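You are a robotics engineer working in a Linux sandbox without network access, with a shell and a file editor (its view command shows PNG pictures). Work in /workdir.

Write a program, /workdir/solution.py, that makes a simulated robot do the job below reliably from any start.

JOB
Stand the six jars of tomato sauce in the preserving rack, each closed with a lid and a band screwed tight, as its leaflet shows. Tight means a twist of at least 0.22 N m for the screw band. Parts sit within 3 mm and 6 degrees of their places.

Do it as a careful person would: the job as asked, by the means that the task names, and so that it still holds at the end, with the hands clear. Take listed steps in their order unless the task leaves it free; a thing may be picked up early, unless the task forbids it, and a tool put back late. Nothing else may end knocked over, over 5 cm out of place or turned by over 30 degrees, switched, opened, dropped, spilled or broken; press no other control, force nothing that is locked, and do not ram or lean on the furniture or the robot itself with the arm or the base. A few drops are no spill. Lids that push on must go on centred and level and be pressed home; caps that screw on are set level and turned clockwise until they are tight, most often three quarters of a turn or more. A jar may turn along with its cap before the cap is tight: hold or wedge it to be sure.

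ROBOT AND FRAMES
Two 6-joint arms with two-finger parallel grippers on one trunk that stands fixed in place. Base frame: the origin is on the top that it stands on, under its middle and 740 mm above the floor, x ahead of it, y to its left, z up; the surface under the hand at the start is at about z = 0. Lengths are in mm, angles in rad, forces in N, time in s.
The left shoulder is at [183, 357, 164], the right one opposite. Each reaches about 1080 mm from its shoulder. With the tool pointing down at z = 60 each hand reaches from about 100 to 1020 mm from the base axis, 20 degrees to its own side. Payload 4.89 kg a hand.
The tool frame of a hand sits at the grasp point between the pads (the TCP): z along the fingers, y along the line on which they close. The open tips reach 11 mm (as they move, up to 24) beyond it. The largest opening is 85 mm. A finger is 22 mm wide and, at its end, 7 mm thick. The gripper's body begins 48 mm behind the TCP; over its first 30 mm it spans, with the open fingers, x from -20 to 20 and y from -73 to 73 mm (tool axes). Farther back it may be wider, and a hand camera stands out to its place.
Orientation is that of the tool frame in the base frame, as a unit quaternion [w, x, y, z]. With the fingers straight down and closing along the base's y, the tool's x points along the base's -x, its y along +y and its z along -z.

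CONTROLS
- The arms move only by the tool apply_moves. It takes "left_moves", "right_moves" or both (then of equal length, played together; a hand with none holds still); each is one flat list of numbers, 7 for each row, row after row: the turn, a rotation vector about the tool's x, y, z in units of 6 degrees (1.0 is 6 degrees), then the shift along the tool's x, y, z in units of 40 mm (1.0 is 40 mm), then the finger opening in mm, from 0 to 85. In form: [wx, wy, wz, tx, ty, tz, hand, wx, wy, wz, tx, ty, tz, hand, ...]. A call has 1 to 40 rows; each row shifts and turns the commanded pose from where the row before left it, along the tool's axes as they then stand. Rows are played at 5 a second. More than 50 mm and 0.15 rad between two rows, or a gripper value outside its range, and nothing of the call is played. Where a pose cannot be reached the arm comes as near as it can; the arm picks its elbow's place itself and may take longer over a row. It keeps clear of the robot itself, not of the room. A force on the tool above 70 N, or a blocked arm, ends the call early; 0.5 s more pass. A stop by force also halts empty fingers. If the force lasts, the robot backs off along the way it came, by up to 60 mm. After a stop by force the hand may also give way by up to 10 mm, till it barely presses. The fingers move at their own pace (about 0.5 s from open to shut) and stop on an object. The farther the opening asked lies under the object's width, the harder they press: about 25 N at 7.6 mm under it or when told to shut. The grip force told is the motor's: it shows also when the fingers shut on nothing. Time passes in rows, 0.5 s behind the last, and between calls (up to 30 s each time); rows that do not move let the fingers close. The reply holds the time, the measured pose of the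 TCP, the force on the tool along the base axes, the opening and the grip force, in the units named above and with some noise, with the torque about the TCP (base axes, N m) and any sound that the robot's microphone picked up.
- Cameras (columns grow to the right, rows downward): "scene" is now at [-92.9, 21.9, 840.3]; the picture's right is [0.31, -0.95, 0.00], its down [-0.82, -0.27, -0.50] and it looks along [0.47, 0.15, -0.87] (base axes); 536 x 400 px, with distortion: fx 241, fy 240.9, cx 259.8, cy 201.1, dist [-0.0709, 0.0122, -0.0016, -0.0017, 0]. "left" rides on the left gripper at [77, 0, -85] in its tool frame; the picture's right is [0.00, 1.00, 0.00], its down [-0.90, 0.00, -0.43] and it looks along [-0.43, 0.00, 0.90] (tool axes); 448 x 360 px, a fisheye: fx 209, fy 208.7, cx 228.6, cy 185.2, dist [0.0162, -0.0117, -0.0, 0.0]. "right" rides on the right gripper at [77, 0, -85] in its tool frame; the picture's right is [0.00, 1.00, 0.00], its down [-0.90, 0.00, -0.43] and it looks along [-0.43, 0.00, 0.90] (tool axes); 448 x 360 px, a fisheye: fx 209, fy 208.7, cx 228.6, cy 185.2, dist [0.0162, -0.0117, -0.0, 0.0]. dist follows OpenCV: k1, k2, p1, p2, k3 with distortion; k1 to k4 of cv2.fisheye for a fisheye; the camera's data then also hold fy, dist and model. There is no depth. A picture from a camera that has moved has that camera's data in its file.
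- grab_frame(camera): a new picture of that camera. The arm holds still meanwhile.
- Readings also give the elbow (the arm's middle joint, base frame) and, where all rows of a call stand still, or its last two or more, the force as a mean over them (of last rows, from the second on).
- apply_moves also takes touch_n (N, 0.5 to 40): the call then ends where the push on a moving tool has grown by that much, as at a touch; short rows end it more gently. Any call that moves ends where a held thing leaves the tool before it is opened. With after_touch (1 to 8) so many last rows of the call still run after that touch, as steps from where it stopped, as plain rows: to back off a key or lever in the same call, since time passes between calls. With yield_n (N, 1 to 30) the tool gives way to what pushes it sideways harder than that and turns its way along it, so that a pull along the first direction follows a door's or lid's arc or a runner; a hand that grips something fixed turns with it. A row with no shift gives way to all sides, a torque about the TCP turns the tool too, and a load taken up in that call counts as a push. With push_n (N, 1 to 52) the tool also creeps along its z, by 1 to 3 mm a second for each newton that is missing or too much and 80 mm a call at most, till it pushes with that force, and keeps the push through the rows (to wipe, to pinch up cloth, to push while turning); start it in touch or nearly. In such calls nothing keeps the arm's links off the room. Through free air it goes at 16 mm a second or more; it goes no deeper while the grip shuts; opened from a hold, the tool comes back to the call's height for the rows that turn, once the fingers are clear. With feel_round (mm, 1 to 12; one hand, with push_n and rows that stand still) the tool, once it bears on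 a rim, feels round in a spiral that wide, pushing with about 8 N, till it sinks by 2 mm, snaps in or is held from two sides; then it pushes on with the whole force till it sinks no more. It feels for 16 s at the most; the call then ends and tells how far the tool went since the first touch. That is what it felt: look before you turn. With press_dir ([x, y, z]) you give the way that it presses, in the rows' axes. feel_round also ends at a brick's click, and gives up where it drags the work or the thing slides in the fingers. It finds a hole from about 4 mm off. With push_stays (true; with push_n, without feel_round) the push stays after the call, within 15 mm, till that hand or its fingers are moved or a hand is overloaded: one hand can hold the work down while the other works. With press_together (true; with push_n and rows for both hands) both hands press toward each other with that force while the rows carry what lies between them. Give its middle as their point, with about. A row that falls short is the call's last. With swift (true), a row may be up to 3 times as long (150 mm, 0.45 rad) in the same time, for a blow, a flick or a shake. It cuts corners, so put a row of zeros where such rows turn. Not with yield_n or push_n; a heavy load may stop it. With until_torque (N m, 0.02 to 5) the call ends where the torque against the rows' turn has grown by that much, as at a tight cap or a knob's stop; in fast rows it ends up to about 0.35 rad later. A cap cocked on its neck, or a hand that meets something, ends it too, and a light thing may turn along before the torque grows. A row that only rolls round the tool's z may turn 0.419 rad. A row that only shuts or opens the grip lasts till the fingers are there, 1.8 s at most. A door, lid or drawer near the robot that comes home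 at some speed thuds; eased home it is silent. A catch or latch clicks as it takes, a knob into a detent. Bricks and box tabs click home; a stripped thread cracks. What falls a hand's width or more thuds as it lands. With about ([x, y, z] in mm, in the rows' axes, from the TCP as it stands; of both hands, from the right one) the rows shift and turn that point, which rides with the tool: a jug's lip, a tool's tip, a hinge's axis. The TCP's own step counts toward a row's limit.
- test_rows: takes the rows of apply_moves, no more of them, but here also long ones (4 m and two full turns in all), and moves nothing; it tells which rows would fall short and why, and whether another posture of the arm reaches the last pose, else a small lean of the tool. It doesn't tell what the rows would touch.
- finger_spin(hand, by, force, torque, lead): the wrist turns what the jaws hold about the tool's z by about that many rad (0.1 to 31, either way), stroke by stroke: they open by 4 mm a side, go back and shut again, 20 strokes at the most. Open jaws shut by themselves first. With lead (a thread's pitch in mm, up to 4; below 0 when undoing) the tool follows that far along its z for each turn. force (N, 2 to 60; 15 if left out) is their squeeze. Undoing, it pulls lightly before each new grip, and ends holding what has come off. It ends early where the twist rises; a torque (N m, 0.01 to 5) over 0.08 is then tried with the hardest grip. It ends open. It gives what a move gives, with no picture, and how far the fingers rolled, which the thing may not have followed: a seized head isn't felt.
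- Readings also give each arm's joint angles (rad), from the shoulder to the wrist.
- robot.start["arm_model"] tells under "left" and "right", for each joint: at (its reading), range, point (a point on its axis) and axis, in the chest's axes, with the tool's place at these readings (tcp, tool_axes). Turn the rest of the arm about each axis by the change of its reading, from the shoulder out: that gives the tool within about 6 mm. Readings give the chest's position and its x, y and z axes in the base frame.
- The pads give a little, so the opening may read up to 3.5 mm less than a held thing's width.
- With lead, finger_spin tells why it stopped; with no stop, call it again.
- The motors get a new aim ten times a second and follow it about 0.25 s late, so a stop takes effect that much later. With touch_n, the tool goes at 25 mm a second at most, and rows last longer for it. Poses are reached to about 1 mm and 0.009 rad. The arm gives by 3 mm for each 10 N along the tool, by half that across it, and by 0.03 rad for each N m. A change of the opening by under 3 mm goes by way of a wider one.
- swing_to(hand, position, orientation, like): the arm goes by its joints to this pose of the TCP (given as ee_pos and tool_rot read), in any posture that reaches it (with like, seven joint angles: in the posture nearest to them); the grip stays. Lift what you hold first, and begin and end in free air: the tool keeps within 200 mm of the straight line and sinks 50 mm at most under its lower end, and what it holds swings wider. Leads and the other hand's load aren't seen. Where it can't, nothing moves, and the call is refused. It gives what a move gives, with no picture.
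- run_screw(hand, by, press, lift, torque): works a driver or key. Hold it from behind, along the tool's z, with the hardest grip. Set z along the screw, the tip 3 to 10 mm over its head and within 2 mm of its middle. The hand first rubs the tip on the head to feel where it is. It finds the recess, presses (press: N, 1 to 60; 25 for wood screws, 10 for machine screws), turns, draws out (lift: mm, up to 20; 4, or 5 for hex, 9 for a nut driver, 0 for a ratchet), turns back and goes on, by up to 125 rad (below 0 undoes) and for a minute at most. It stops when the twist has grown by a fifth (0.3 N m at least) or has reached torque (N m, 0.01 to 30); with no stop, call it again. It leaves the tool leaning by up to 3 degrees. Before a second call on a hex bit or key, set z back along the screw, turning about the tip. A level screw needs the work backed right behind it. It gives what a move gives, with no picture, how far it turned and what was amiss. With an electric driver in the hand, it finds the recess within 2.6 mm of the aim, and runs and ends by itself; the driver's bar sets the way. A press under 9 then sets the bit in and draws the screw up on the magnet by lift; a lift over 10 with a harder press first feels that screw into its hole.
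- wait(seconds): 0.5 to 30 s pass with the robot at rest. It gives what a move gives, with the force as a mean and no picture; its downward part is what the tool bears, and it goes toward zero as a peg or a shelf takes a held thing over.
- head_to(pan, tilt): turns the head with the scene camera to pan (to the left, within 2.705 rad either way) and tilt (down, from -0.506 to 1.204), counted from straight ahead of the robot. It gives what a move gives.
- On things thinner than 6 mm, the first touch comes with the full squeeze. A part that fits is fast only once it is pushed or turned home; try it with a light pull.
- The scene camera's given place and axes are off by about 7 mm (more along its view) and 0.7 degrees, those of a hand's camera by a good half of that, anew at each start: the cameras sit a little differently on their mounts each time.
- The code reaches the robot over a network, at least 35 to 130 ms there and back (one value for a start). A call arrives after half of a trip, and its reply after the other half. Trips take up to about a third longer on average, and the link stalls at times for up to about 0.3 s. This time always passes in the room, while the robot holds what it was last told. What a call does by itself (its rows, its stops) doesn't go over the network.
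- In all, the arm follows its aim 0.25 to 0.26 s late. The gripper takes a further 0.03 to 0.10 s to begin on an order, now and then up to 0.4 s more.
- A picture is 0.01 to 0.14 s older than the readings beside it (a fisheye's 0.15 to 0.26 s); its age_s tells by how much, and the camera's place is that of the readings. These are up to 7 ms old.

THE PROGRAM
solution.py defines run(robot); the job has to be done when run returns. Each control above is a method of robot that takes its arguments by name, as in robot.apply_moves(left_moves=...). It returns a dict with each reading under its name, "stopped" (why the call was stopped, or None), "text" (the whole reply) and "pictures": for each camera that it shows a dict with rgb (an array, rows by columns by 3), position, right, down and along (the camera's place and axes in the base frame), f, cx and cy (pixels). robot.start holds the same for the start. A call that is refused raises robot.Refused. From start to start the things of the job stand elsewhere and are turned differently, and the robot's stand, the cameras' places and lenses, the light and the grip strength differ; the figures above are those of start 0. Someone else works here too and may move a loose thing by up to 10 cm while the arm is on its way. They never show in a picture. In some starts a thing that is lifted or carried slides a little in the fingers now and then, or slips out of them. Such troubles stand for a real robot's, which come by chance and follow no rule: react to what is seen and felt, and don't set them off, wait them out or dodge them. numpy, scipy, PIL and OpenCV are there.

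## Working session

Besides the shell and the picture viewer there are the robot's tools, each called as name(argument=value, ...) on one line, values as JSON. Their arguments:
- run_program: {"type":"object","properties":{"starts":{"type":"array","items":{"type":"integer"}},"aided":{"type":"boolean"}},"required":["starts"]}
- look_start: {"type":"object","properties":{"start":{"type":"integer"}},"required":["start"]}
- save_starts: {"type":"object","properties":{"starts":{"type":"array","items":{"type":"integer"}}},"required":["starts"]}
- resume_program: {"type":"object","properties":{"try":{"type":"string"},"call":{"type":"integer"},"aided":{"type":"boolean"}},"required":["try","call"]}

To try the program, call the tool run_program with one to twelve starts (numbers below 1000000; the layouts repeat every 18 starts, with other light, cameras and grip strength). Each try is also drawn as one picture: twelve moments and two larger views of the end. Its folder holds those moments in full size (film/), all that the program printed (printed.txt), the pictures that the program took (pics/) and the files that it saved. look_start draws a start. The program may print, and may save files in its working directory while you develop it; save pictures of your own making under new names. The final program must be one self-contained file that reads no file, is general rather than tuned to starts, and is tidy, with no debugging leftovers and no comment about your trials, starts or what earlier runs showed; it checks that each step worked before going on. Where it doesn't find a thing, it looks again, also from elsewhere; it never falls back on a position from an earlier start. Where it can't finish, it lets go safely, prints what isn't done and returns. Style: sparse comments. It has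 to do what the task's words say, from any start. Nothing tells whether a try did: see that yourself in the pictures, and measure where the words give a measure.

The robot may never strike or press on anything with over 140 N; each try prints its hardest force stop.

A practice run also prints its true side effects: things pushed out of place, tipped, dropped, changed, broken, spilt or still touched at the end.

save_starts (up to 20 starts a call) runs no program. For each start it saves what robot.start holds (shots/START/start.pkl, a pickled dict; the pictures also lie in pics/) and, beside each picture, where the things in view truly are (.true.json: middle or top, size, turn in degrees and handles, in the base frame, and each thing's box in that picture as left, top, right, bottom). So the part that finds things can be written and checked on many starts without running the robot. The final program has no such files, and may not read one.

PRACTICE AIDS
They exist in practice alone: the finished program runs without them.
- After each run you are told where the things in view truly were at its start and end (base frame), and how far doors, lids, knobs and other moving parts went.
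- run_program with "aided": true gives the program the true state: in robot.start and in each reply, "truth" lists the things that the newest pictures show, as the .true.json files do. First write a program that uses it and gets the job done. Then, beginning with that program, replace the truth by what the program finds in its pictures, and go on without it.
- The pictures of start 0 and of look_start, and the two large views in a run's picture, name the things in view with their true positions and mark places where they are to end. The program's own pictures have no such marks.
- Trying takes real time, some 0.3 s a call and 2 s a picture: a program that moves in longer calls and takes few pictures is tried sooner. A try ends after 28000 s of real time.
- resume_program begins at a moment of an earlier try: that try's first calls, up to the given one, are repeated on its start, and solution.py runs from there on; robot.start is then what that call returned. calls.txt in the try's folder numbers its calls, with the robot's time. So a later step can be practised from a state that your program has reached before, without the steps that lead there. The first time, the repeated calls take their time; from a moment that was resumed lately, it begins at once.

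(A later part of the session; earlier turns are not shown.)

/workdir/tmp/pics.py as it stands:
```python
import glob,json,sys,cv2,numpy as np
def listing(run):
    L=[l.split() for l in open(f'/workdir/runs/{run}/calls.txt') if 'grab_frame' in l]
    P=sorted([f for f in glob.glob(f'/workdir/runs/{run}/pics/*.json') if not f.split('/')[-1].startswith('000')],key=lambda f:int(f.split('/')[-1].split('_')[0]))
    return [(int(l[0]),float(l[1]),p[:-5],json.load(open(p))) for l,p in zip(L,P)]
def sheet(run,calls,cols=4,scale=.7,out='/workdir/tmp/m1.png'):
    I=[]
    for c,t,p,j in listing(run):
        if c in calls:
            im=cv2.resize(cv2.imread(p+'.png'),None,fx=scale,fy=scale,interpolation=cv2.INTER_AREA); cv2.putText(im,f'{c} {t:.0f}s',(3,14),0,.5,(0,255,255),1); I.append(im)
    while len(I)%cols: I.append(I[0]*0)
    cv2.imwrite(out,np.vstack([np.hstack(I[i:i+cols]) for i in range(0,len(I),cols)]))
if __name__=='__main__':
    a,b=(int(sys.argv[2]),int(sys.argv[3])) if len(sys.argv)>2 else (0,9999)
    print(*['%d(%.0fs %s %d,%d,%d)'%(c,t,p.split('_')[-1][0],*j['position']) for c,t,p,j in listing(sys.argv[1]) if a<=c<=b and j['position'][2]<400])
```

run_program(starts=[93,94,95,96,97,98,99,100,101,102,103,104])

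```text
start 93: the program ran to its end; ended at 1075 s after 815 calls; force stops 0; side effects: none; picture: runs/049_start93/film.png
truly, at the start (base frame, mm): preserving rack middle [305.0, -11.0, 52.0], turned -100.0 degrees; sauce jar middle [144.0, 168.0, 35.0], turned 156.0 degrees; jar lid middle [76.0, -97.0, 8.0], turned 150.0 degrees; sauce jar middle [68.0, 298.0, 35.0], turned 46.0 degrees; jar lid middle [278.0, -182.0, 8.0], turned -116.0 degrees; sauce jar middle [435.0, 444.0, 35.0], turned -115.0 degrees; jar lid middle [368.0, -167.0, 8.0], turned -84.0 degrees; sauce jar middle [155.0, 285.0, 35.0], turned -17.0 degrees; jar lid middle [78.0, -204.0, 8.0], turned 165.0 degrees; sauce jar middle [414.0, 179.0, 35.0], turned 8.0 degrees; jar lid middle [271.0, -364.0, 8.0], turned -54.0 degrees; sauce jar middle [444.0, 265.0, 35.0], turned -174.0 degrees; jar lid middle [358.0, -241.0, 8.0], turned -105.0 degrees; screw band middle [270.0, 419.0, 11.0], turned -149.0 degrees; screw band middle [309.0, 222.0, 11.0], turned -176.0 degrees; screw band middle [533.0, 281.0, 11.0], turned 132.0 degrees
truly, at the end (base frame, mm): preserving rack middle [308.0, -11.0, 52.0], turned -101.0 degrees; sauce jar middle [256.0, 33.0, 39.0], turned -71.0 degrees; jar lid middle [255.0, 33.0, 75.0], turned -19.0 degrees; sauce jar middle [360.0, -56.0, 39.0], turned -66.0 degrees; jar lid middle [294.0, -77.0, 75.0], turned 91.0 degrees; sauce jar middle [294.0, -78.0, 39.0], turned 30.0 degrees; jar lid middle [359.0, -56.0, 75.0], turned -44.0 degrees; sauce jar middle [243.0, -32.0, 39.0], turned 172.0 degrees; jar lid middle [371.0, 11.0, 75.0], turned -51.0 degrees; sauce jar middle [319.0, 55.0, 39.0], turned -114.0 degrees; jar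 lid middle [320.0, 56.0, 75.0], turned -145.0 degrees; sauce jar middle [371.0, 11.0, 39.0], turned -10.0 degrees; jar lid middle [244.0, -33.0, 75.0], turned 81.0 degrees; screw band middle [371.0, 11.0, 74.0], turned -70.0 degrees; screw band middle [319.0, 55.0, 74.0], turned -125.0 degrees; screw band middle [256.0, 33.0, 74.0], turned -102.0 degrees
The band in ring 2 is tight at 0.26 N m.
The band in ring 6 is tight at 0.31 N m.
The band in ring 5 is tight at 0.29 N m.
The band in ring 3 is tight at 0.29 N m.
The band in ring 4 is tight at 0.29 N m.
The band in ring 1 is tight at 0.28 N m.
All six jars stand in the rack, closed and tight.

start 94: the program ran to its end; ended at 1139 s after 854 calls; force stops 0; side effects: none; picture: runs/049_start94/film.png
truly, at the start (base frame, mm): preserving rack middle [272.0, 79.0, 52.0], turned -95.0 degrees; sauce jar middle [216.0, 250.0, 35.0], turned -67.0 degrees; jar lid middle [469.0, -209.0, 8.0], turned -90.0 degrees; sauce jar middle [346.0, 256.0, 35.0], turned -59.0 degrees; jar lid middle [233.0, -76.0, 8.0], turned -55.0 degrees; sauce jar middle [428.0, 223.0, 35.0], turned 3.0 degrees; jar lid middle [308.0, -74.0, 8.0], turned 108.0 degrees; sauce jar middle [310.0, 386.0, 35.0], turned -173.0 degrees; jar lid middle [127.0, -200.0, 8.0], turned 149.0 degrees; sauce jar middle [504.0, 383.0, 35.0], turned 103.0 degrees; jar lid middle [296.0, -270.0, 8.0], turned 111.0 degrees; sauce jar middle [422.0, 338.0, 35.0], turned -77.0 degrees; jar lid middle [420.0, -91.0, 8.0], turned 154.0 degrees; screw band middle [213.0, 434.0, 11.0], turned 104.0 degrees; screw band middle [106.0, 278.0, 11.0], turned 102.0 degrees; screw band middle [340.0, 510.0, 11.0], turned -39.0 degrees
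truly, at the end (base frame, mm): preserving rack middle [274.0, 80.0, 52.0], turned -96.0 degrees; sauce jar middle [265.0, 13.0, 39.0], turned -33.0 degrees; jar lid middle [335.0, 108.0, 75.0], turned -102.0 degrees; sauce jar middle [280.0, 149.0, 39.0], turned 85.0 degrees; jar lid middle [214.0, 52.0, 75.0], turned 156.0 degrees; sauce jar middle [336.0, 108.0, 39.0], turned -71.0 degrees; jar lid middle [265.0, 14.0, 75.0], turned -56.0 degrees; sauce jar middle [328.0, 40.0, 39.0], turned 0.0 degrees; jar lid middle [280.0, 149.0, 75.0], turned -137.0 degrees; sauce jar middle [213.0, 52.0, 39.0], turned -94.0 degrees; jar lid middle [217.0, 119.0, 75.0], turned 125.0 degrees; sauce jar middle [218.0, 119.0, 39.0], turned -76.0 degrees; jar lid middle [328.0, 40.0, 75.0], turned 75.0 degrees; screw band middle [336.0, 108.0, 74.0], turned 39.0 degrees; screw band middle [218.0, 119.0, 74.0], turned 154.0 degrees; screw band middle [213.0, 52.0, 74.0], turned 29.0 degrees
a lid is no longer between the fingers; looking again
The band in ring 6 is tight at 0.30 N m.
The band in ring 2 is tight at 0.27 N m.
The band in ring 4 is tight at 0.31 N m.
The band in ring 5 is tight at 0.28 N m.
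The band in ring 3 is tight at 0.30 N m.
The band in ring 1 is tight at 0.27 N m.
All six jars stand in the rack, closed and tight.

start 95: the program ran to its end; ended at 1127 s after 820 calls; force stops 0; side effects: none; picture: runs/049_start95/film.png
truly, at the start (base frame, mm): preserving rack middle [376.0, 443.0, 52.0], turned -86.0 degrees; sauce jar middle [188.0, 532.0, 35.0], turned -80.0 degrees; jar lid middle [78.0, 253.0, 8.0], turned 29.0 degrees; sauce jar middle [298.0, 625.0, 35.0], turned -125.0 degrees; jar lid middle [317.0, 295.0, 8.0], turned -97.0 degrees; sauce jar middle [545.0, 742.0, 35.0], turned 115.0 degrees; jar lid middle [433.0, 215.0, 8.0], turned -7.0 degrees; sauce jar middle [130.0, 710.0, 35.0], turned -162.0 degrees; jar lid middle [261.0, 220.0, 8.0], turned -106.0 degrees; sauce jar middle [259.0, 789.0, 35.0], turned -164.0 degrees; jar lid middle [269.0, 107.0, 8.0], turned 137.0 degrees; sauce jar middle [395.0, 599.0, 35.0], turned -168.0 degrees; jar lid middle [112.0, 85.0, 8.0], turned -2.0 degrees; screw band middle [265.0, 892.0, 11.0], turned 57.0 degrees; screw band middle [390.0, 921.0, 11.0], turned 104.0 degrees; screw band middle [475.0, 829.0, 11.0], turned -161.0 degrees
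truly, at the end (base frame, mm): preserving rack middle [378.0, 444.0, 52.0], turned -87.0 degrees; sauce jar middle [381.0, 376.0, 39.0], turned 98.0 degrees; jar lid middle [372.0, 512.0, 75.0], turned -38.0 degrees; sauce jar middle [438.0, 412.0, 39.0], turned 82.0 degrees; jar lid middle [381.0, 375.0, 75.0], turned 114.0 degrees; sauce jar middle [434.0, 480.0, 39.0], turned -124.0 degrees; jar lid middle [438.0, 411.0, 75.0], turned -37.0 degrees; sauce jar middle [316.0, 474.0, 39.0], turned 13.0 degrees; jar lid middle [322.0, 405.0, 75.0], turned -29.0 degrees; sauce jar middle [321.0, 406.0, 39.0], turned -84.0 degrees; jar lid middle [435.0, 480.0, 75.0], turned 61.0 degrees; sauce jar middle [373.0, 512.0, 39.0], turned -30.0 degrees; jar lid middle [317.0, 473.0, 75.0], turned -92.0 degrees; screw band middle [316.0, 474.0, 74.0], turned 51.0 degrees; screw band middle [381.0, 376.0, 74.0], turned -157.0 degrees; screw band middle [373.0, 512.0, 74.0], turned -137.0 degrees
a lid is no longer between the fingers; looking again
The band in ring 1 is tight at 0.28 N m.
The band in ring 3 is tight at 0.26 N m.
The band in ring 4 is tight at 0.28 N m.
The band in ring 6 is tight at 0.29 N m.
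The band in ring 5 is tight at 0.28 N m.
The band in ring 2 is tight at 0.26 N m.
All six jars stand in the rack, closed and tight.

start 96: the program ran to its end; ended at 1000 s after 750 calls; force stops 0; side effects: none; picture: runs/049_start96/film.png
truly, at the start (base frame, mm): preserving rack middle [383.0, -65.0, 52.0], turned -94.0 degrees; sauce jar middle [345.0, 209.0, 35.0], turned 89.0 degrees; jar lid middle [91.0, -135.0, 8.0], turned -121.0 degrees; sauce jar middle [259.0, 87.0, 35.0], turned -5.0 degrees; jar lid middle [527.0, -386.0, 8.0], turned -69.0 degrees; sauce jar middle [136.0, 238.0, 35.0], turned 139.0 degrees; jar lid middle [400.0, -217.0, 8.0], turned -102.0 degrees; sauce jar middle [141.0, 138.0, 35.0], turned -83.0 degrees; jar lid middle [147.0, -240.0, 8.0], turned -30.0 degrees; sauce jar middle [438.0, 276.0, 35.0], turned 93.0 degrees; jar lid middle [454.0, -293.0, 8.0], turned -21.0 degrees; sauce jar middle [443.0, 120.0, 35.0], turned 68.0 degrees; jar lid middle [352.0, -368.0, 8.0], turned -133.0 degrees; screw band middle [247.0, 385.0, 11.0], turned -88.0 degrees; screw band middle [227.0, 208.0, 11.0], turned 7.0 degrees; screw band middle [586.0, 299.0, 11.0], turned -124.0 degrees
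truly, at the end (base frame, mm): preserving rack middle [385.0, -65.0, 52.0], turned -94.0 degrees; sauce jar middle [445.0, -36.0, 39.0], turned -43.0 degrees; jar lid middle [329.0, -28.0, 75.0], turned -141.0 degrees; sauce jar middle [329.0, -27.0, 39.0], turned 5.0 degrees; jar lid middle [445.0, -36.0, 75.0], turned -65.0 degrees; sauce jar middle [441.0, -102.0, 39.0], turned 96.0 degrees; jar lid middle [380.0, -135.0, 75.0], turned 163.0 degrees; sauce jar middle [324.0, -95.0, 39.0], turned 154.0 degrees; jar lid middle [391.0, 2.0, 75.0], turned -101.0 degrees; sauce jar middle [380.0, -135.0, 39.0], turned -137.0 degrees; jar lid middle [441.0, -102.0, 75.0], turned -48.0 degrees; sauce jar middle [391.0, 2.0, 39.0], turned 28.0 degrees; jar lid middle [324.0, -95.0, 75.0], turned 28.0 degrees; screw band middle [391.0, 2.0, 74.0], turned -60.0 degrees; screw band middle [329.0, -27.0, 74.0], turned 129.0 degrees; screw band middle [445.0, -36.0, 74.0], turned 111.0 degrees
The band in ring 3 is tight at 0.32 N m.
The band in ring 5 is tight at 0.29 N m.
The band in ring 1 is tight at 0.32 N m.
The band in ring 6 is tight at 0.30 N m.
The band in ring 2 is tight at 0.32 N m.
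The band in ring 4 is tight at 0.28 N m.
All six jars stand in the rack, closed and tight.

start 97: the program ran to its end; ended at 1084 s after 843 calls; force stops 1, the hardest at 78 N; side effects: none; picture: runs/049_start97/film.png
truly, at the start (base frame, mm): preserving rack middle [304.0, 143.0, 52.0], turned -81.0 degrees; sauce jar middle [358.0, 313.0, 35.0], turned -107.0 degrees; jar lid middle [314.0, -211.0, 8.0], turned -15.0 degrees; sauce jar middle [106.0, 221.0, 35.0], turned 22.0 degrees; jar lid middle [259.0, -127.0, 8.0], turned -147.0 degrees; sauce jar middle [445.0, 388.0, 35.0], turned -118.0 degrees; jar lid middle [120.0, 39.0, 8.0], turned 92.0 degrees; sauce jar middle [442.0, 598.0, 35.0], turned -5.0 degrees; jar lid middle [302.0, -49.0, 8.0], turned -4.0 degrees; sauce jar middle [240.0, 588.0, 35.0], turned 58.0 degrees; jar lid middle [352.0, -114.0, 8.0], turned 94.0 degrees; sauce jar middle [494.0, 513.0, 35.0], turned 177.0 degrees; jar lid middle [445.0, -29.0, 8.0], turned 163.0 degrees; screw band middle [346.0, 401.0, 11.0], turned 130.0 degrees; screw band middle [350.0, 501.0, 11.0], turned -69.0 degrees; screw band middle [199.0, 400.0, 11.0], turned 103.0 degrees
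truly, at the end (base frame, mm): preserving rack middle [306.0, 143.0, 52.0], turned -82.0 degrees; sauce jar middle [361.0, 185.0, 39.0], turned 163.0 degrees; jar lid middle [243.0, 168.0, 75.0], turned -27.0 degrees; sauce jar middle [254.0, 102.0, 39.0], turned 180.0 degrees; jar lid middle [253.0, 102.0, 75.0], turned -21.0 degrees; sauce jar middle [368.0, 116.0, 39.0], turned -69.0 degrees; jar lid middle [294.0, 210.0, 75.0], turned 97.0 degrees; sauce jar middle [295.0, 210.0, 39.0], turned -128.0 degrees; jar lid middle [315.0, 74.0, 75.0], turned 117.0 degrees; sauce jar middle [244.0, 167.0, 39.0], turned -50.0 degrees; jar lid middle [362.0, 184.0, 75.0], turned 121.0 degrees; sauce jar middle [315.0, 75.0, 39.0], turned -79.0 degrees; jar lid middle [368.0, 116.0, 75.0], turned -99.0 degrees; screw band middle [295.0, 210.0, 74.0], turned 172.0 degrees; screw band middle [244.0, 167.0, 74.0], turned -33.0 degrees; screw band middle [361.0, 185.0, 74.0], turned -5.0 degrees
The band in ring 1 is tight at 0.29 N m.
The band in ring 5 is tight at 0.26 N m.
The band in ring 3 is tight at 0.30 N m.
a band is not where it was put; looking again
The band in ring 4 is tight at 0.26 N m.
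The band in ring 6 is tight at 0.29 N m.
The band in ring 2 is tight at 0.30 N m.
All six jars stand in the rack, closed and tight.

start 98: the program ran to its end; ended at 1129 s after 865 calls; force stops 1, the hardest at 70 N; side effects: none; picture: runs/049_start98/film.png
truly, at the start (base frame, mm): preserving rack middle [224.0, 170.0, 52.0], turned 23.0 degrees; sauce jar middle [444.0, 313.0, 35.0], turned -23.0 degrees; jar lid middle [277.0, -4.0, 8.0], turned -79.0 degrees; sauce jar middle [392.0, 495.0, 35.0], turned 178.0 degrees; jar lid middle [351.0, -8.0, 8.0], turned 93.0 degrees; sauce jar middle [198.0, 369.0, 35.0], turned 39.0 degrees; jar lid middle [178.0, -202.0, 8.0], turned 16.0 degrees; sauce jar middle [453.0, 174.0, 35.0], turned 59.0 degrees; jar lid middle [267.0, -121.0, 8.0], turned -64.0 degrees; sauce jar middle [347.0, 397.0, 35.0], turned 61.0 degrees; jar lid middle [327.0, -222.0, 8.0], turned 112.0 degrees; sauce jar middle [530.0, 401.0, 35.0], turned -89.0 degrees; jar lid middle [617.0, -158.0, 8.0], turned -167.0 degrees; screw band middle [584.0, 531.0, 11.0], turned 44.0 degrees; screw band middle [186.0, 587.0, 11.0], turned -125.0 degrees; screw band middle [478.0, 584.0, 11.0], turned 148.0 degrees
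truly, at the end (base frame, mm): preserving rack middle [226.0, 170.0, 52.0], turned 23.0 degrees; sauce jar middle [234.0, 237.0, 39.0], turned -122.0 degrees; jar lid middle [279.0, 130.0, 75.0], turned 149.0 degrees; sauce jar middle [163.0, 145.0, 39.0], turned 147.0 degrees; jar lid middle [289.0, 198.0, 75.0], turned -60.0 degrees; sauce jar middle [171.0, 212.0, 39.0], turned -100.0 degrees; jar lid middle [171.0, 213.0, 75.0], turned -141.0 degrees; sauce jar middle [288.0, 198.0, 39.0], turned -80.0 degrees; jar lid middle [217.0, 103.0, 75.0], turned 95.0 degrees; sauce jar middle [278.0, 130.0, 39.0], turned 170.0 degrees; jar lid middle [235.0, 237.0, 75.0], turned -17.0 degrees; sauce jar middle [217.0, 102.0, 39.0], turned -154.0 degrees; jar lid middle [162.0, 145.0, 75.0], turned 99.0 degrees; screw band middle [163.0, 145.0, 74.0], turned -26.0 degrees; screw band middle [171.0, 212.0, 74.0], turned 161.0 degrees; screw band middle [288.0, 198.0, 74.0], turned 91.0 degrees
The band in ring 6 is tight at 0.27 N m.
The band in ring 5 is tight at 0.31 N m.
The band in ring 2 is tight at 0.25 N m.
The band in ring 1 is tight at 0.26 N m.
The band in ring 4 is tight at 0.26 N m.
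The band in ring 3 is tight at 0.24 N m.
All six jars stand in the rack, closed and tight.

start 99: the program ran to its end; ended at 1174 s after 880 calls; force stops 0; side effects: none; picture: runs/049_start99/film.png
truly, at the start (base frame, mm): preserving rack middle [335.0, 36.0, 52.0], turned -95.0 degrees; sauce jar middle [371.0, 474.0, 35.0], turned 111.0 degrees; jar lid middle [315.0, -155.0, 8.0], turned 87.0 degrees; sauce jar middle [312.0, 236.0, 35.0], turned -1.0 degrees; jar lid middle [169.0, 4.0, 8.0], turned 174.0 degrees; sauce jar middle [454.0, 190.0, 35.0], turned -88.0 degrees; jar lid middle [147.0, -69.0, 8.0], turned 73.0 degrees; sauce jar middle [129.0, 262.0, 35.0], turned -81.0 degrees; jar lid middle [269.0, -296.0, 8.0], turned 152.0 degrees; sauce jar middle [590.0, 370.0, 35.0], turned -59.0 degrees; jar lid middle [207.0, -175.0, 8.0], turned 65.0 degrees; sauce jar middle [426.0, 285.0, 35.0], turned -142.0 degrees; jar lid middle [393.0, -189.0, 8.0], turned 93.0 degrees; screw band middle [232.0, 454.0, 11.0], turned 84.0 degrees; screw band middle [214.0, 357.0, 11.0], turned -31.0 degrees; screw band middle [335.0, 389.0, 11.0], turned -92.0 degrees
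truly, at the end (base frame, mm): preserving rack middle [338.0, 33.0, 52.0], turned -95.0 degrees; sauce jar middle [332.0, -34.0, 39.0], turned -115.0 degrees; jar lid middle [333.0, -34.0, 75.0], turned -102.0 degrees; sauce jar middle [344.0, 101.0, 39.0], turned -89.0 degrees; jar lid middle [276.0, 4.0, 75.0], turned 69.0 degrees; sauce jar middle [399.0, 63.0, 39.0], turned 155.0 degrees; jar lid middle [282.0, 73.0, 75.0], turned 152.0 degrees; sauce jar middle [277.0, 4.0, 39.0], turned 115.0 degrees; jar lid middle [343.0, 101.0, 75.0], turned -158.0 degrees; sauce jar middle [393.0, -4.0, 39.0], turned -24.0 degrees; jar lid middle [399.0, 63.0, 75.0], turned 52.0 degrees; sauce jar middle [282.0, 73.0, 39.0], turned -123.0 degrees; jar lid middle [393.0, -4.0, 75.0], turned -126.0 degrees; screw band middle [277.0, 4.0, 74.0], turned -149.0 degrees; screw band middle [399.0, 63.0, 74.0], turned -125.0 degrees; screw band middle [344.0, 101.0, 74.0], turned 131.0 degrees
a jar is no longer between the fingers; looking again
The band in ring 6 is tight at 0.24 N m.
The band in ring 2 is tight at 0.27 N m.
The band in ring 5 is tight at 0.35 N m.
The band in ring 3 is tight at 0.28 N m.
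The band in ring 1 is tight at 0.27 N m.
The band in ring 4 is tight at 0.28 N m.
All six jars stand in the rack, closed and tight.

start 100: the program ran to its end; ended at 1050 s after 818 calls; force stops 0; side effects: none; picture: runs/049_start100/film.png
truly, at the start (base frame, mm): preserving rack middle [333.0, 50.0, 52.0], turned -97.0 degrees; sauce jar middle [137.0, 220.0, 35.0], turned -60.0 degrees; jar lid middle [496.0, -129.0, 8.0], turned 171.0 degrees; sauce jar middle [237.0, 387.0, 35.0], turned -163.0 degrees; jar lid middle [345.0, -109.0, 8.0], turned -96.0 degrees; sauce jar middle [477.0, 216.0, 35.0], turned -90.0 degrees; jar lid middle [422.0, -137.0, 8.0], turned -93.0 degrees; sauce jar middle [223.0, 243.0, 35.0], turned -76.0 degrees; jar lid middle [151.0, -309.0, 8.0], turned 180.0 degrees; sauce jar middle [345.0, 282.0, 35.0], turned -39.0 degrees; jar lid middle [276.0, -126.0, 8.0], turned -100.0 degrees; sauce jar middle [466.0, 310.0, 35.0], turned -156.0 degrees; jar lid middle [379.0, -219.0, 8.0], turned -133.0 degrees; screw band middle [361.0, 370.0, 11.0], turned -117.0 degrees; screw band middle [346.0, 477.0, 11.0], turned 165.0 degrees; screw band middle [504.0, 393.0, 11.0], turned 109.0 degrees
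truly, at the end (base frame, mm): preserving rack middle [335.0, 51.0, 52.0], turned -98.0 degrees; sauce jar middle [273.0, 27.0, 39.0], turned 64.0 degrees; jar lid middle [397.0, 77.0, 75.0], turned 81.0 degrees; sauce jar middle [389.0, 8.0, 39.0], turned 106.0 degrees; jar lid middle [324.0, -15.0, 75.0], turned -35.0 degrees; sauce jar middle [397.0, 76.0, 39.0], turned 137.0 degrees; jar lid middle [388.0, 8.0, 75.0], turned 127.0 degrees; sauce jar middle [345.0, 117.0, 39.0], turned 170.0 degrees; jar lid middle [281.0, 91.0, 75.0], turned 72.0 degrees; sauce jar middle [280.0, 92.0, 39.0], turned 117.0 degrees; jar lid middle [273.0, 28.0, 75.0], turned 17.0 degrees; sauce jar middle [325.0, -16.0, 39.0], turned -168.0 degrees; jar lid middle [344.0, 118.0, 75.0], turned -12.0 degrees; screw band middle [280.0, 92.0, 74.0], turned -139.0 degrees; screw band middle [325.0, -16.0, 74.0], turned 101.0 degrees; screw band middle [273.0, 27.0, 74.0], turned 55.0 degrees
The band in ring 2 is tight at 0.24 N m.
The band in ring 6 is tight at 0.31 N m.
The band in ring 3 is tight at 0.26 N m.
The band in ring 4 is tight at 0.28 N m.
The band in ring 5 is tight at 0.27 N m.
The band in ring 1 is tight at 0.26 N m.
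All six jars stand in the rack, closed and tight.

start 101: the program ran to its end; ended at 1033 s after 809 calls; force stops 0; side effects: none; picture: runs/049_start101/film.png
truly, at the start (base frame, mm): preserving rack middle [390.0, 60.0, 52.0], turned -89.0 degrees; sauce jar middle [171.0, 219.0, 35.0], turned 63.0 degrees; jar lid middle [309.0, -95.0, 8.0], turned -1.0 degrees; sauce jar middle [213.0, 437.0, 35.0], turned -88.0 degrees; jar lid middle [210.0, -319.0, 8.0], turned -64.0 degrees; sauce jar middle [618.0, 391.0, 35.0], turned -173.0 degrees; jar lid middle [561.0, -278.0, 8.0], turned -152.0 degrees; sauce jar middle [311.0, 472.0, 35.0], turned 171.0 degrees; jar lid middle [458.0, -285.0, 8.0], turned 15.0 degrees; sauce jar middle [443.0, 257.0, 35.0], turned 66.0 degrees; jar lid middle [207.0, -144.0, 8.0], turned -112.0 degrees; sauce jar middle [375.0, 383.0, 35.0], turned -11.0 degrees; jar lid middle [297.0, -194.0, 8.0], turned 167.0 degrees; screw band middle [186.0, 327.0, 11.0], turned -88.0 degrees; screw band middle [483.0, 355.0, 11.0], turned -17.0 degrees; screw band middle [502.0, 486.0, 11.0], turned 52.0 degrees
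truly, at the end (base frame, mm): preserving rack middle [392.0, 60.0, 52.0], turned -89.0 degrees; sauce jar middle [333.0, 26.0, 39.0], turned 164.0 degrees; jar lid middle [393.0, -7.0, 75.0], turned -130.0 degrees; sauce jar middle [393.0, -7.0, 39.0], turned 84.0 degrees; jar lid middle [330.0, 94.0, 75.0], turned -127.0 degrees; sauce jar middle [450.0, 27.0, 39.0], turned -26.0 degrees; jar lid middle [390.0, 128.0, 75.0], turned -159.0 degrees; sauce jar middle [331.0, 93.0, 39.0], turned 109.0 degrees; jar lid middle [449.0, 96.0, 75.0], turned -26.0 degrees; sauce jar middle [389.0, 128.0, 39.0], turned -72.0 degrees; jar lid middle [332.0, 26.0, 75.0], turned 61.0 degrees; sauce jar middle [449.0, 96.0, 39.0], turned 158.0 degrees; jar lid middle [450.0, 27.0, 75.0], turned 59.0 degrees; screw band middle [393.0, -7.0, 74.0], turned -115.0 degrees; screw band middle [389.0, 128.0, 74.0], turned 124.0 degrees; screw band middle [449.0, 96.0, 74.0], turned 124.0 degrees
The band in ring 1 is tight at 0.26 N m.
The band in ring 5 is tight at 0.27 N m.
The band in ring 3 is tight at 0.26 N m.
The band in ring 4 is tight at 0.28 N m.
The band in ring 2 is tight at 0.34 N m.
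The band in ring 6 is tight at 0.27 N m.
All six jars stand in the rack, closed and tight.

start 102: the program ran to its end; ended at 1188 s after 916 calls; force stops 0; side effects: none; picture: runs/049_start102/film.png
truly, at the start (base frame, mm): preserving rack middle [311.0, 36.0, 52.0], turned -99.0 degrees; sauce jar middle [218.0, 204.0, 35.0], turned -65.0 degrees; jar lid middle [234.0, -331.0, 8.0], turned 46.0 degrees; sauce jar middle [85.0, 271.0, 35.0], turned 145.0 degrees; jar lid middle [147.0, -130.0, 8.0], turned 154.0 degrees; sauce jar middle [415.0, 401.0, 35.0], turned 134.0 degrees; jar lid middle [299.0, -117.0, 8.0], turned -92.0 degrees; sauce jar middle [299.0, 498.0, 35.0], turned 177.0 degrees; jar lid middle [567.0, -244.0, 8.0], turned 129.0 degrees; sauce jar middle [324.0, 217.0, 35.0], turned 157.0 degrees; jar lid middle [274.0, -257.0, 8.0], turned -80.0 degrees; sauce jar middle [399.0, 298.0, 35.0], turned 81.0 degrees; jar lid middle [529.0, -172.0, 8.0], turned 84.0 degrees; screw band middle [257.0, 337.0, 11.0], turned 12.0 degrees; screw band middle [97.0, 218.0, 11.0], turned -65.0 degrees; screw band middle [435.0, 492.0, 11.0], turned -37.0 degrees
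truly, at the end (base frame, mm): preserving rack middle [314.0, 35.0, 52.0], turned -100.0 degrees; sauce jar middle [262.0, 77.0, 39.0], turned -103.0 degrees; jar lid middle [261.0, 78.0, 75.0], turned 111.0 degrees; sauce jar middle [249.0, 11.0, 39.0], turned -38.0 degrees; jar lid middle [326.0, 99.0, 76.0], turned -59.0 degrees; sauce jar middle [301.0, -32.0, 39.0], turned -143.0 degrees; jar lid middle [300.0, -31.0, 75.0], turned 112.0 degrees; sauce jar middle [365.0, -8.0, 39.0], turned -23.0 degrees; jar lid middle [376.0, 60.0, 75.0], turned -53.0 degrees; sauce jar middle [325.0, 100.0, 39.0], turned 77.0 degrees; jar lid middle [249.0, 11.0, 75.0], turned 128.0 degrees; sauce jar middle [376.0, 59.0, 39.0], turned 99.0 degrees; jar lid middle [365.0, -9.0, 75.0], turned 0.0 degrees; screw band middle [365.0, -8.0, 74.0], turned -169.0 degrees; screw band middle [262.0, 77.0, 74.0], turned 94.0 degrees; screw band middle [325.0, 100.0, 74.0], turned -177.0 degrees
the jar has slipped in the fingers; looking again
a jar is no longer where it was; looking again
The band in ring 5 is tight at 0.25 N m.
The band in ring 1 is tight at 0.28 N m.
The band in ring 2 is tight at 0.30 N m.
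The band in ring 3 is tight at 0.28 N m.
The band in ring 4 is tight at 0.28 N m.
The band in ring 6 is tight at 0.29 N m.
All six jars stand in the rack, closed and tight.

start 103: the program ran to its end; ended at 1008 s after 775 calls; force stops 0; side effects: none; picture: runs/049_start103/film.png
truly, at the start (base frame, mm): preserving rack middle [367.0, 249.0, 52.0], turned -94.0 degrees; sauce jar middle [194.0, 344.0, 35.0], turned -98.0 degrees; jar lid middle [190.0, -24.0, 8.0], turned -15.0 degrees; sauce jar middle [312.0, 426.0, 35.0], turned -53.0 degrees; jar lid middle [232.0, 73.0, 8.0], turned -78.0 degrees; sauce jar middle [312.0, 554.0, 35.0], turned -73.0 degrees; jar lid middle [449.0, 87.0, 8.0], turned -90.0 degrees; sauce jar middle [476.0, 413.0, 35.0], turned -177.0 degrees; jar lid middle [576.0, -35.0, 8.0], turned 133.0 degrees; sauce jar middle [158.0, 486.0, 35.0], turned -24.0 degrees; jar lid middle [104.0, -65.0, 8.0], turned 178.0 degrees; sauce jar middle [443.0, 523.0, 35.0], turned -62.0 degrees; jar lid middle [466.0, 17.0, 8.0], turned 105.0 degrees; screw band middle [482.0, 644.0, 11.0], turned 7.0 degrees; screw band middle [387.0, 649.0, 11.0], turned 3.0 degrees; screw band middle [536.0, 563.0, 11.0], turned 158.0 degrees
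truly, at the end (base frame, mm): preserving rack middle [369.0, 248.0, 52.0], turned -94.0 degrees; sauce jar middle [425.0, 210.0, 39.0], turned -127.0 degrees; jar lid middle [311.0, 287.0, 75.0], turned 68.0 degrees; sauce jar middle [312.0, 287.0, 39.0], turned -31.0 degrees; jar lid middle [306.0, 219.0, 75.0], turned 5.0 degrees; sauce jar middle [374.0, 316.0, 39.0], turned 119.0 degrees; jar lid middle [426.0, 211.0, 75.0], turned -133.0 degrees; sauce jar middle [429.0, 277.0, 39.0], turned 161.0 degrees; jar lid middle [428.0, 276.0, 75.0], turned 145.0 degrees; sauce jar middle [306.0, 220.0, 39.0], turned 98.0 degrees; jar lid middle [375.0, 315.0, 75.0], turned -24.0 degrees; sauce jar middle [364.0, 182.0, 39.0], turned 124.0 degrees; jar lid middle [364.0, 182.0, 75.0], turned -24.0 degrees; screw band middle [312.0, 287.0, 74.0], turned -173.0 degrees; screw band middle [374.0, 316.0, 74.0], turned 42.0 degrees; screw band middle [429.0, 277.0, 74.0], turned -51.0 degrees
The band in ring 5 is tight at 0.27 N m.
The band in ring 1 is tight at 0.31 N m.
The band in ring 2 is tight at 0.26 N m.
The band in ring 4 is tight at 0.27 N m.
The band in ring 3 is tight at 0.28 N m.
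The band in ring 6 is tight at 0.32 N m.
All six jars stand in the rack, closed and tight.

start 104: the program ran to its end; ended at 1005 s after 761 calls; force stops 0; side effects: none; picture: runs/049_start104/film.png
truly, at the start (base frame, mm): preserving rack middle [284.0, 142.0, 52.0], turned -94.0 degrees; sauce jar middle [237.0, 472.0, 35.0], turned -10.0 degrees; jar lid middle [234.0, -109.0, 8.0], turned 178.0 degrees; sauce jar middle [474.0, 383.0, 35.0], turned -36.0 degrees; jar lid middle [84.0, 149.0, 8.0], turned 76.0 degrees; sauce jar middle [72.0, 247.0, 35.0], turned 5.0 degrees; jar lid middle [393.0, -25.0, 8.0], turned -176.0 degrees; sauce jar middle [207.0, 305.0, 35.0], turned 121.0 degrees; jar lid middle [286.0, -21.0, 8.0], turned -89.0 degrees; sauce jar middle [358.0, 313.0, 35.0], turned 94.0 degrees; jar lid middle [373.0, -105.0, 8.0], turned 166.0 degrees; sauce jar middle [373.0, 391.0, 35.0], turned -85.0 degrees; jar lid middle [91.0, -126.0, 8.0], turned 10.0 degrees; screw band middle [347.0, 525.0, 11.0], turned 14.0 degrees; screw band middle [175.0, 580.0, 11.0], turned -121.0 degrees; screw band middle [530.0, 508.0, 11.0], turned 51.0 degrees
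truly, at the end (base frame, mm): preserving rack middle [286.0, 141.0, 52.0], turned -94.0 degrees; sauce jar middle [344.0, 103.0, 39.0], turned -116.0 degrees; jar lid middle [228.0, 177.0, 75.0], turned -171.0 degrees; sauce jar middle [280.0, 73.0, 39.0], turned 114.0 degrees; jar lid middle [226.0, 111.0, 75.0], turned -79.0 degrees; sauce jar middle [226.0, 111.0, 39.0], turned -104.0 degrees; jar lid middle [344.0, 103.0, 75.0], turned 119.0 degrees; sauce jar middle [229.0, 178.0, 39.0], turned -108.0 degrees; jar lid middle [279.0, 73.0, 75.0], turned 106.0 degrees; sauce jar middle [291.0, 209.0, 39.0], turned 28.0 degrees; jar lid middle [348.0, 170.0, 75.0], turned 108.0 degrees; sauce jar middle [348.0, 170.0, 39.0], turned 104.0 degrees; jar lid middle [292.0, 210.0, 75.0], turned -46.0 degrees; screw band middle [291.0, 209.0, 74.0], turned 165.0 degrees; screw band middle [226.0, 111.0, 74.0], turned 11.0 degrees; screw band middle [229.0, 178.0, 74.0], turned -141.0 degrees
The band in ring 6 is tight at 0.27 N m.
The band in ring 1 is tight at 0.27 N m.
The band in ring 2 is tight at 0.28 N m.
The band in ring 3 is tight at 0.28 N m.
The band in ring 4 is tight at 0.30 N m.
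The band in ring 5 is tight at 0.26 N m.
All six jars stand in the rack, closed and tight.
```

```bash
cd /workdir && cmp solution.py tmp/final_049.py && echo "solution.py is the build that ran" && python3 - <<'EOF'
import numpy as np, cv2
D={93:((308,-11,-101),[(256,33),(360,-56),(294,-78),(243,-32),(319,55),(371,11)],[(255,33),(294,-77),(359,-56),(371,11),(320,56),(244,-33)]),
94:((274,80,-96),[(265,13),(280,149),(336,108),(328,40),(213,52),(218,119)],[(335,108),(214,52),(265,14),(280,149),(217,119),(328,40)]),
95:((378,444,-87),[(381,376),(438,412),(434,480),(316,474),(321,406),(373,512)],[(372,512),(381,375),(438,411),(322,405),(435,480),(317,473)]),
96:((385,-65,-94),[(445,-36),(329,-27),(441,-102),(324,-95),(380,-135),(391,2)],[(329,-28),(445,-36),(380,-135),(391,2),(441,-102),(324,-95)]),
97:((306,143,-82),[(361,185),(254,102),(368,116),(295,210),(244,167),(315,75)],[(243,168),(253,102),(294,210),(315,74),(362,184),(368,116)]),
98:((226,170,23),[(234,237),(163,145),(171,212),(288,198),(278,130),(217,102)],[(279,130),(289,198),(171,213),(217,103),(235,237),(162,145)]),
99:((338,33,-95),[(332,-34),(344,101),(399,63),(277,4),(393,-4),(282,73)],[(333,-34),(276,4),(282,73),(343,101),(399,63),(393,-4)]),
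100:((335,51,-98),[(273,27),(389,8),(397,76),(345,117),(280,92),(325,-16)],[(397,77),(324,-15),(388,8),(281,91),(273,28),(344,118)]),
101:((392,60,-89),[(333,26),(393,-7),(450,27),(331,93),(389,128),(449,96)],[(393,-7),(330,94),(390,128),(449,96),(332,26),(450,27)]),
102:((314,35,-100),[(262,77),(249,11),(301,-32),(365,-8),(325,100),(376,59)],[(261,78),(326,99),(300,-31),(376,60),(249,11),(365,-9)]),
103:((369,248,-94),[(425,210),(312,287),(374,316),(429,277),(306,220),(364,182)],[(311,287),(306,219),(426,211),(428,276),(375,315),(364,182)]),
104:((286,141,-94),[(344,103),(280,73),(226,111),(229,178),(291,209),(348,170)],[(228,177),(226,111),(344,103),(279,73),(348,170),(292,210)])}
R=[]
for s,((x,y,t),J,L) in D.items():
    a=np.radians(t+60*np.arange(6)); C=np.c_[x+68.5*np.cos(a),y+68.5*np.sin(a)]; J=np.array(J,float); L=np.array(L,float)
    dj=np.linalg.norm(J[:,None]-C,axis=2); dl=np.linalg.norm(L[:,None]-J,axis=2); R+=list(np.hypot(*(J-[x,y]).T))
    print(s,'rings used',len(set(dj.argmin(1))),'jar off ring',dj.min(1).round(1),'lid off jar max',dl.min(1).max().round(1))
print('mean radius',np.mean(R).round(2),np.std(R).round(2))
T=[]
for s in D:
    im=cv2.imread(f'runs/049_start{s}/film.png'); import glob
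    f=sorted(glob.glob(f'runs/049_start{s}/film/*.png'))[-1]; T.append((s,cv2.imread(f).shape))
print(T[:2]); import os; print(sorted(os.listdir('runs/049_start102/film')), sorted(os.listdir('runs/049_start102/pics'))[-4:])
EOF
```

```text
solution.py is the build that ran
93 rings used 6 jar off ring [1.  0.3 1.  1.3 2.4 1.8] lid off jar max 1.4
94 rings used 6 jar off ring [2.2 1.5 0.6 1.4 1.6 1.4] lid off jar max 1.0
95 rings used 6 jar off ring [0.7 1.4 2.  1.5 0.8 1.5] lid off jar max 1.4
96 rings used 6 jar off ring [1.9 0.8 1.5 0.6 1.7 1.8] lid off jar max 1.0
97 rings used 6 jar off ring [1.  2.3 2.  1.7 2.2 0.6] lid off jar max 1.4
98 rings used 6 jar off ring [1.  1.8 0.8 1.6 3.  0.7] lid off jar max 1.0
99 rings used 6 jar off ring [1.2 0.2 1.5 1.1 2.5 0.7] lid off jar max 1.0
100 rings used 6 jar off ring [2.2 0.8 1.7 1.9 1.6 1. ] lid off jar max 1.4
101 rings used 6 jar off ring [1.3 1.5 1.9 1.1 1.9 1.9] lid off jar max 1.4
102 rings used 6 jar off ring [2.1 0.9 1.2 1.8 2.6 2.4] lid off jar max 1.4
103 rings used 6 jar off ring [0.8 0.7 0.4 1.9 2.5 2.3] lid off jar max 1.4
104 rings used 6 jar off ring [1.2 1.3 1.6 1.3 0.4 1.1] lid off jar max 1.4
mean radius 67.78 0.97
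[(93, (400, 640, 3)), (94, (400, 640, 3))]
['00_0s.png', '01_36s.png', '02_81s.png', '03_118s.png', '04_194s.png', '05_269s.png', '06_414s.png', '07_579s.png', '08_715s.png', '09_835s.png', '10_1035s.png', '11_1188s.png'] ['949_left.json', '949_left.png', '960_left.json', '960_left.png']
```

View /workdir/runs/049_start102/film.png

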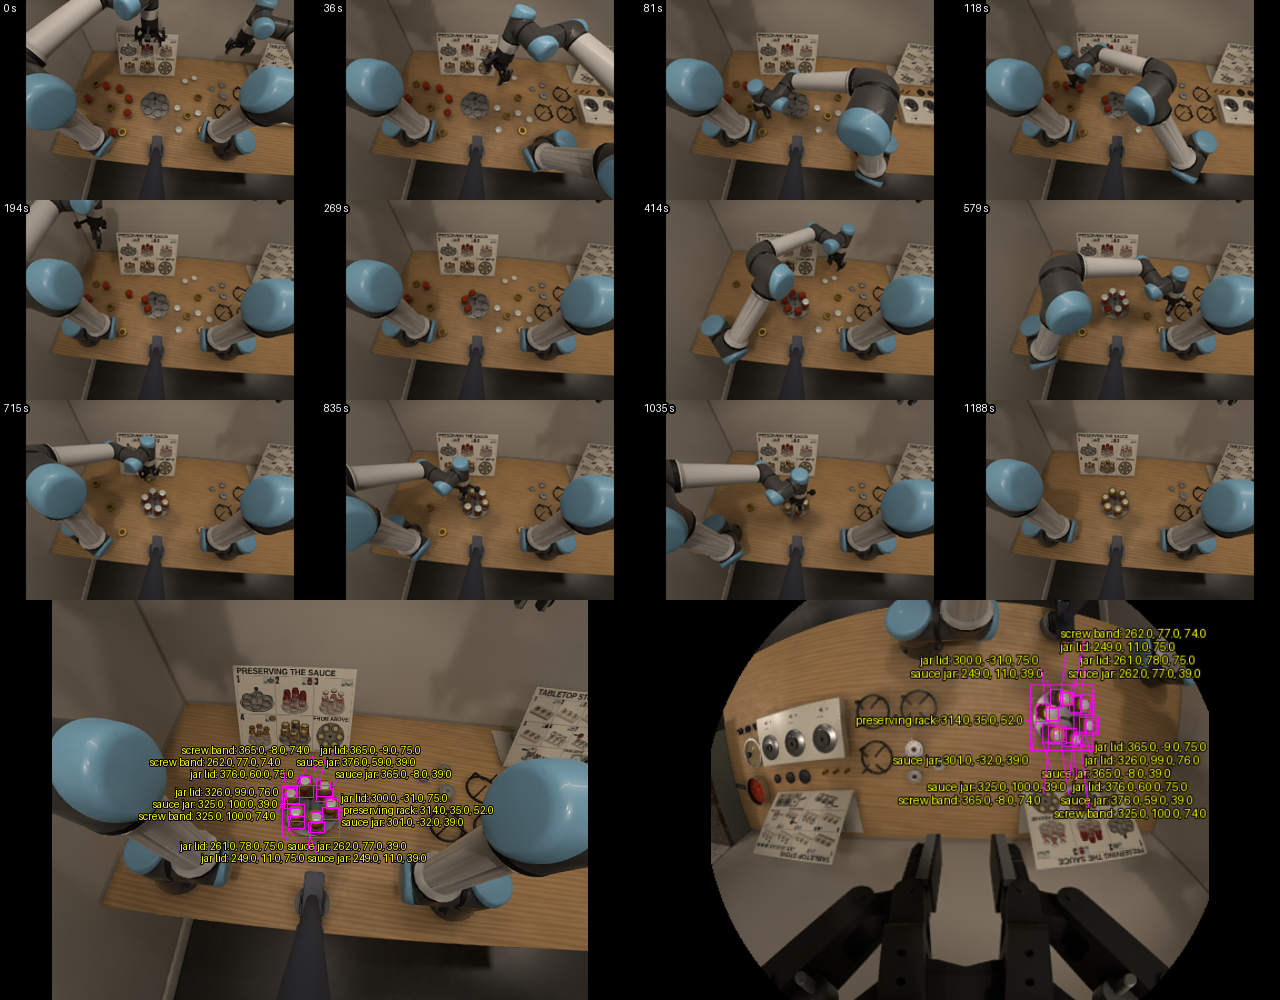

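```bash
cd /workdir && python3 - <<'EOF'
import sys; sys.path.insert(0,'tmp')
from pics import *
I=[];E=[]
for s in range(93,105):
    run=f'049_start{s}'; c,t,p,j=listing(run)[-1]
    im=cv2.imread(p+'.png'); im=np.clip(im*(110/im[60:260].mean()),0,255).astype(np.uint8); im=cv2.resize(im,(400,321))
    cv2.putText(im,f'{s} {t:.0f}s',(3,16),0,.55,(0,255,255),1); I.append(im)
cv2.imwrite('tmp/m1.png',np.vstack([np.hstack(I[i:i+4]) for i in (0,4,8)]))
EOF
python3 tmp/pics.py 049_start97 560 760
```

```text
583(733s l 362,170,205) 599(753s l 336,488,217) 604(757s l 295,448,139) 612(767s l 169,120,211) 626(786s l 296,113,206) 667(840s r 291,222,210) 676(856s r 292,220,205) 687(871s r 296,220,206) 707(899s r 203,-210,220) 712(904s r 143,-210,140) 721(915s r 309,69,212) 734(934s r 380,118,208) 743(949s r 381,120,207) 754(963s r 380,119,207)
```

View /workdir/tmp/m1.png

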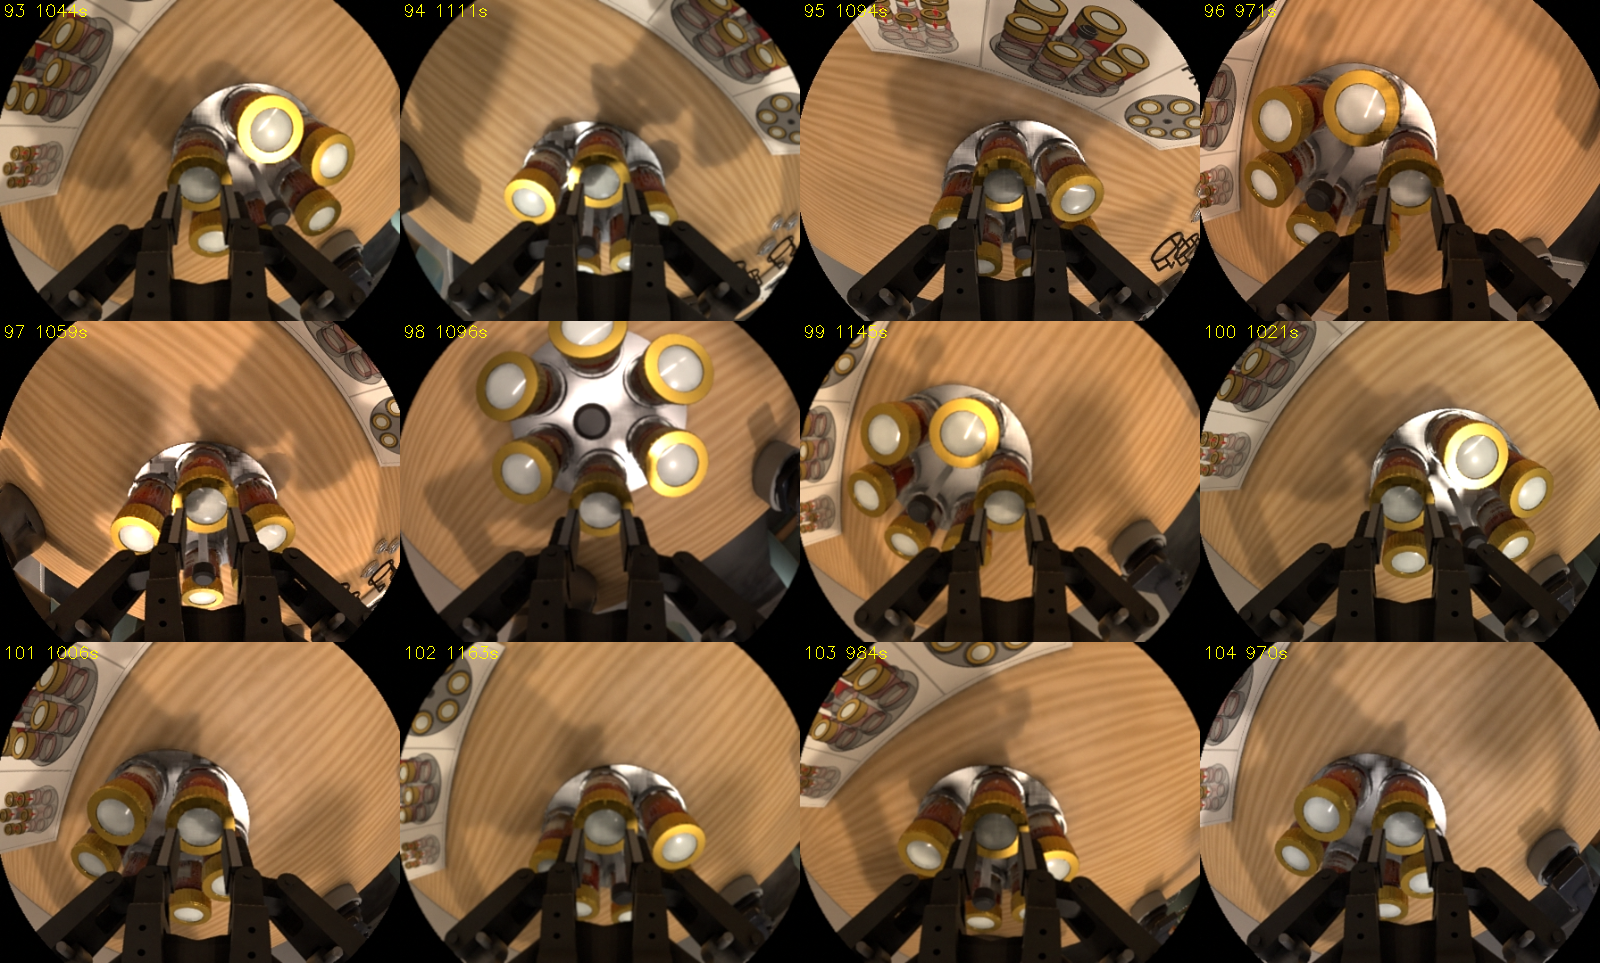

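```bash
cd /workdir && cmp solution.py tmp/final_049.py && echo same && python3 -m py_compile solution.py && echo compiles && wc -l solution.py && grep -nE "open\(|imwrite|\.save\(|pickle|truth|np\.load" solution.py; ls -d */ | head -30
```

```text
same
compiles
1536 solution.py
__pycache__/
pics/
runs/
shots/
src/
start0/
tmp/
```

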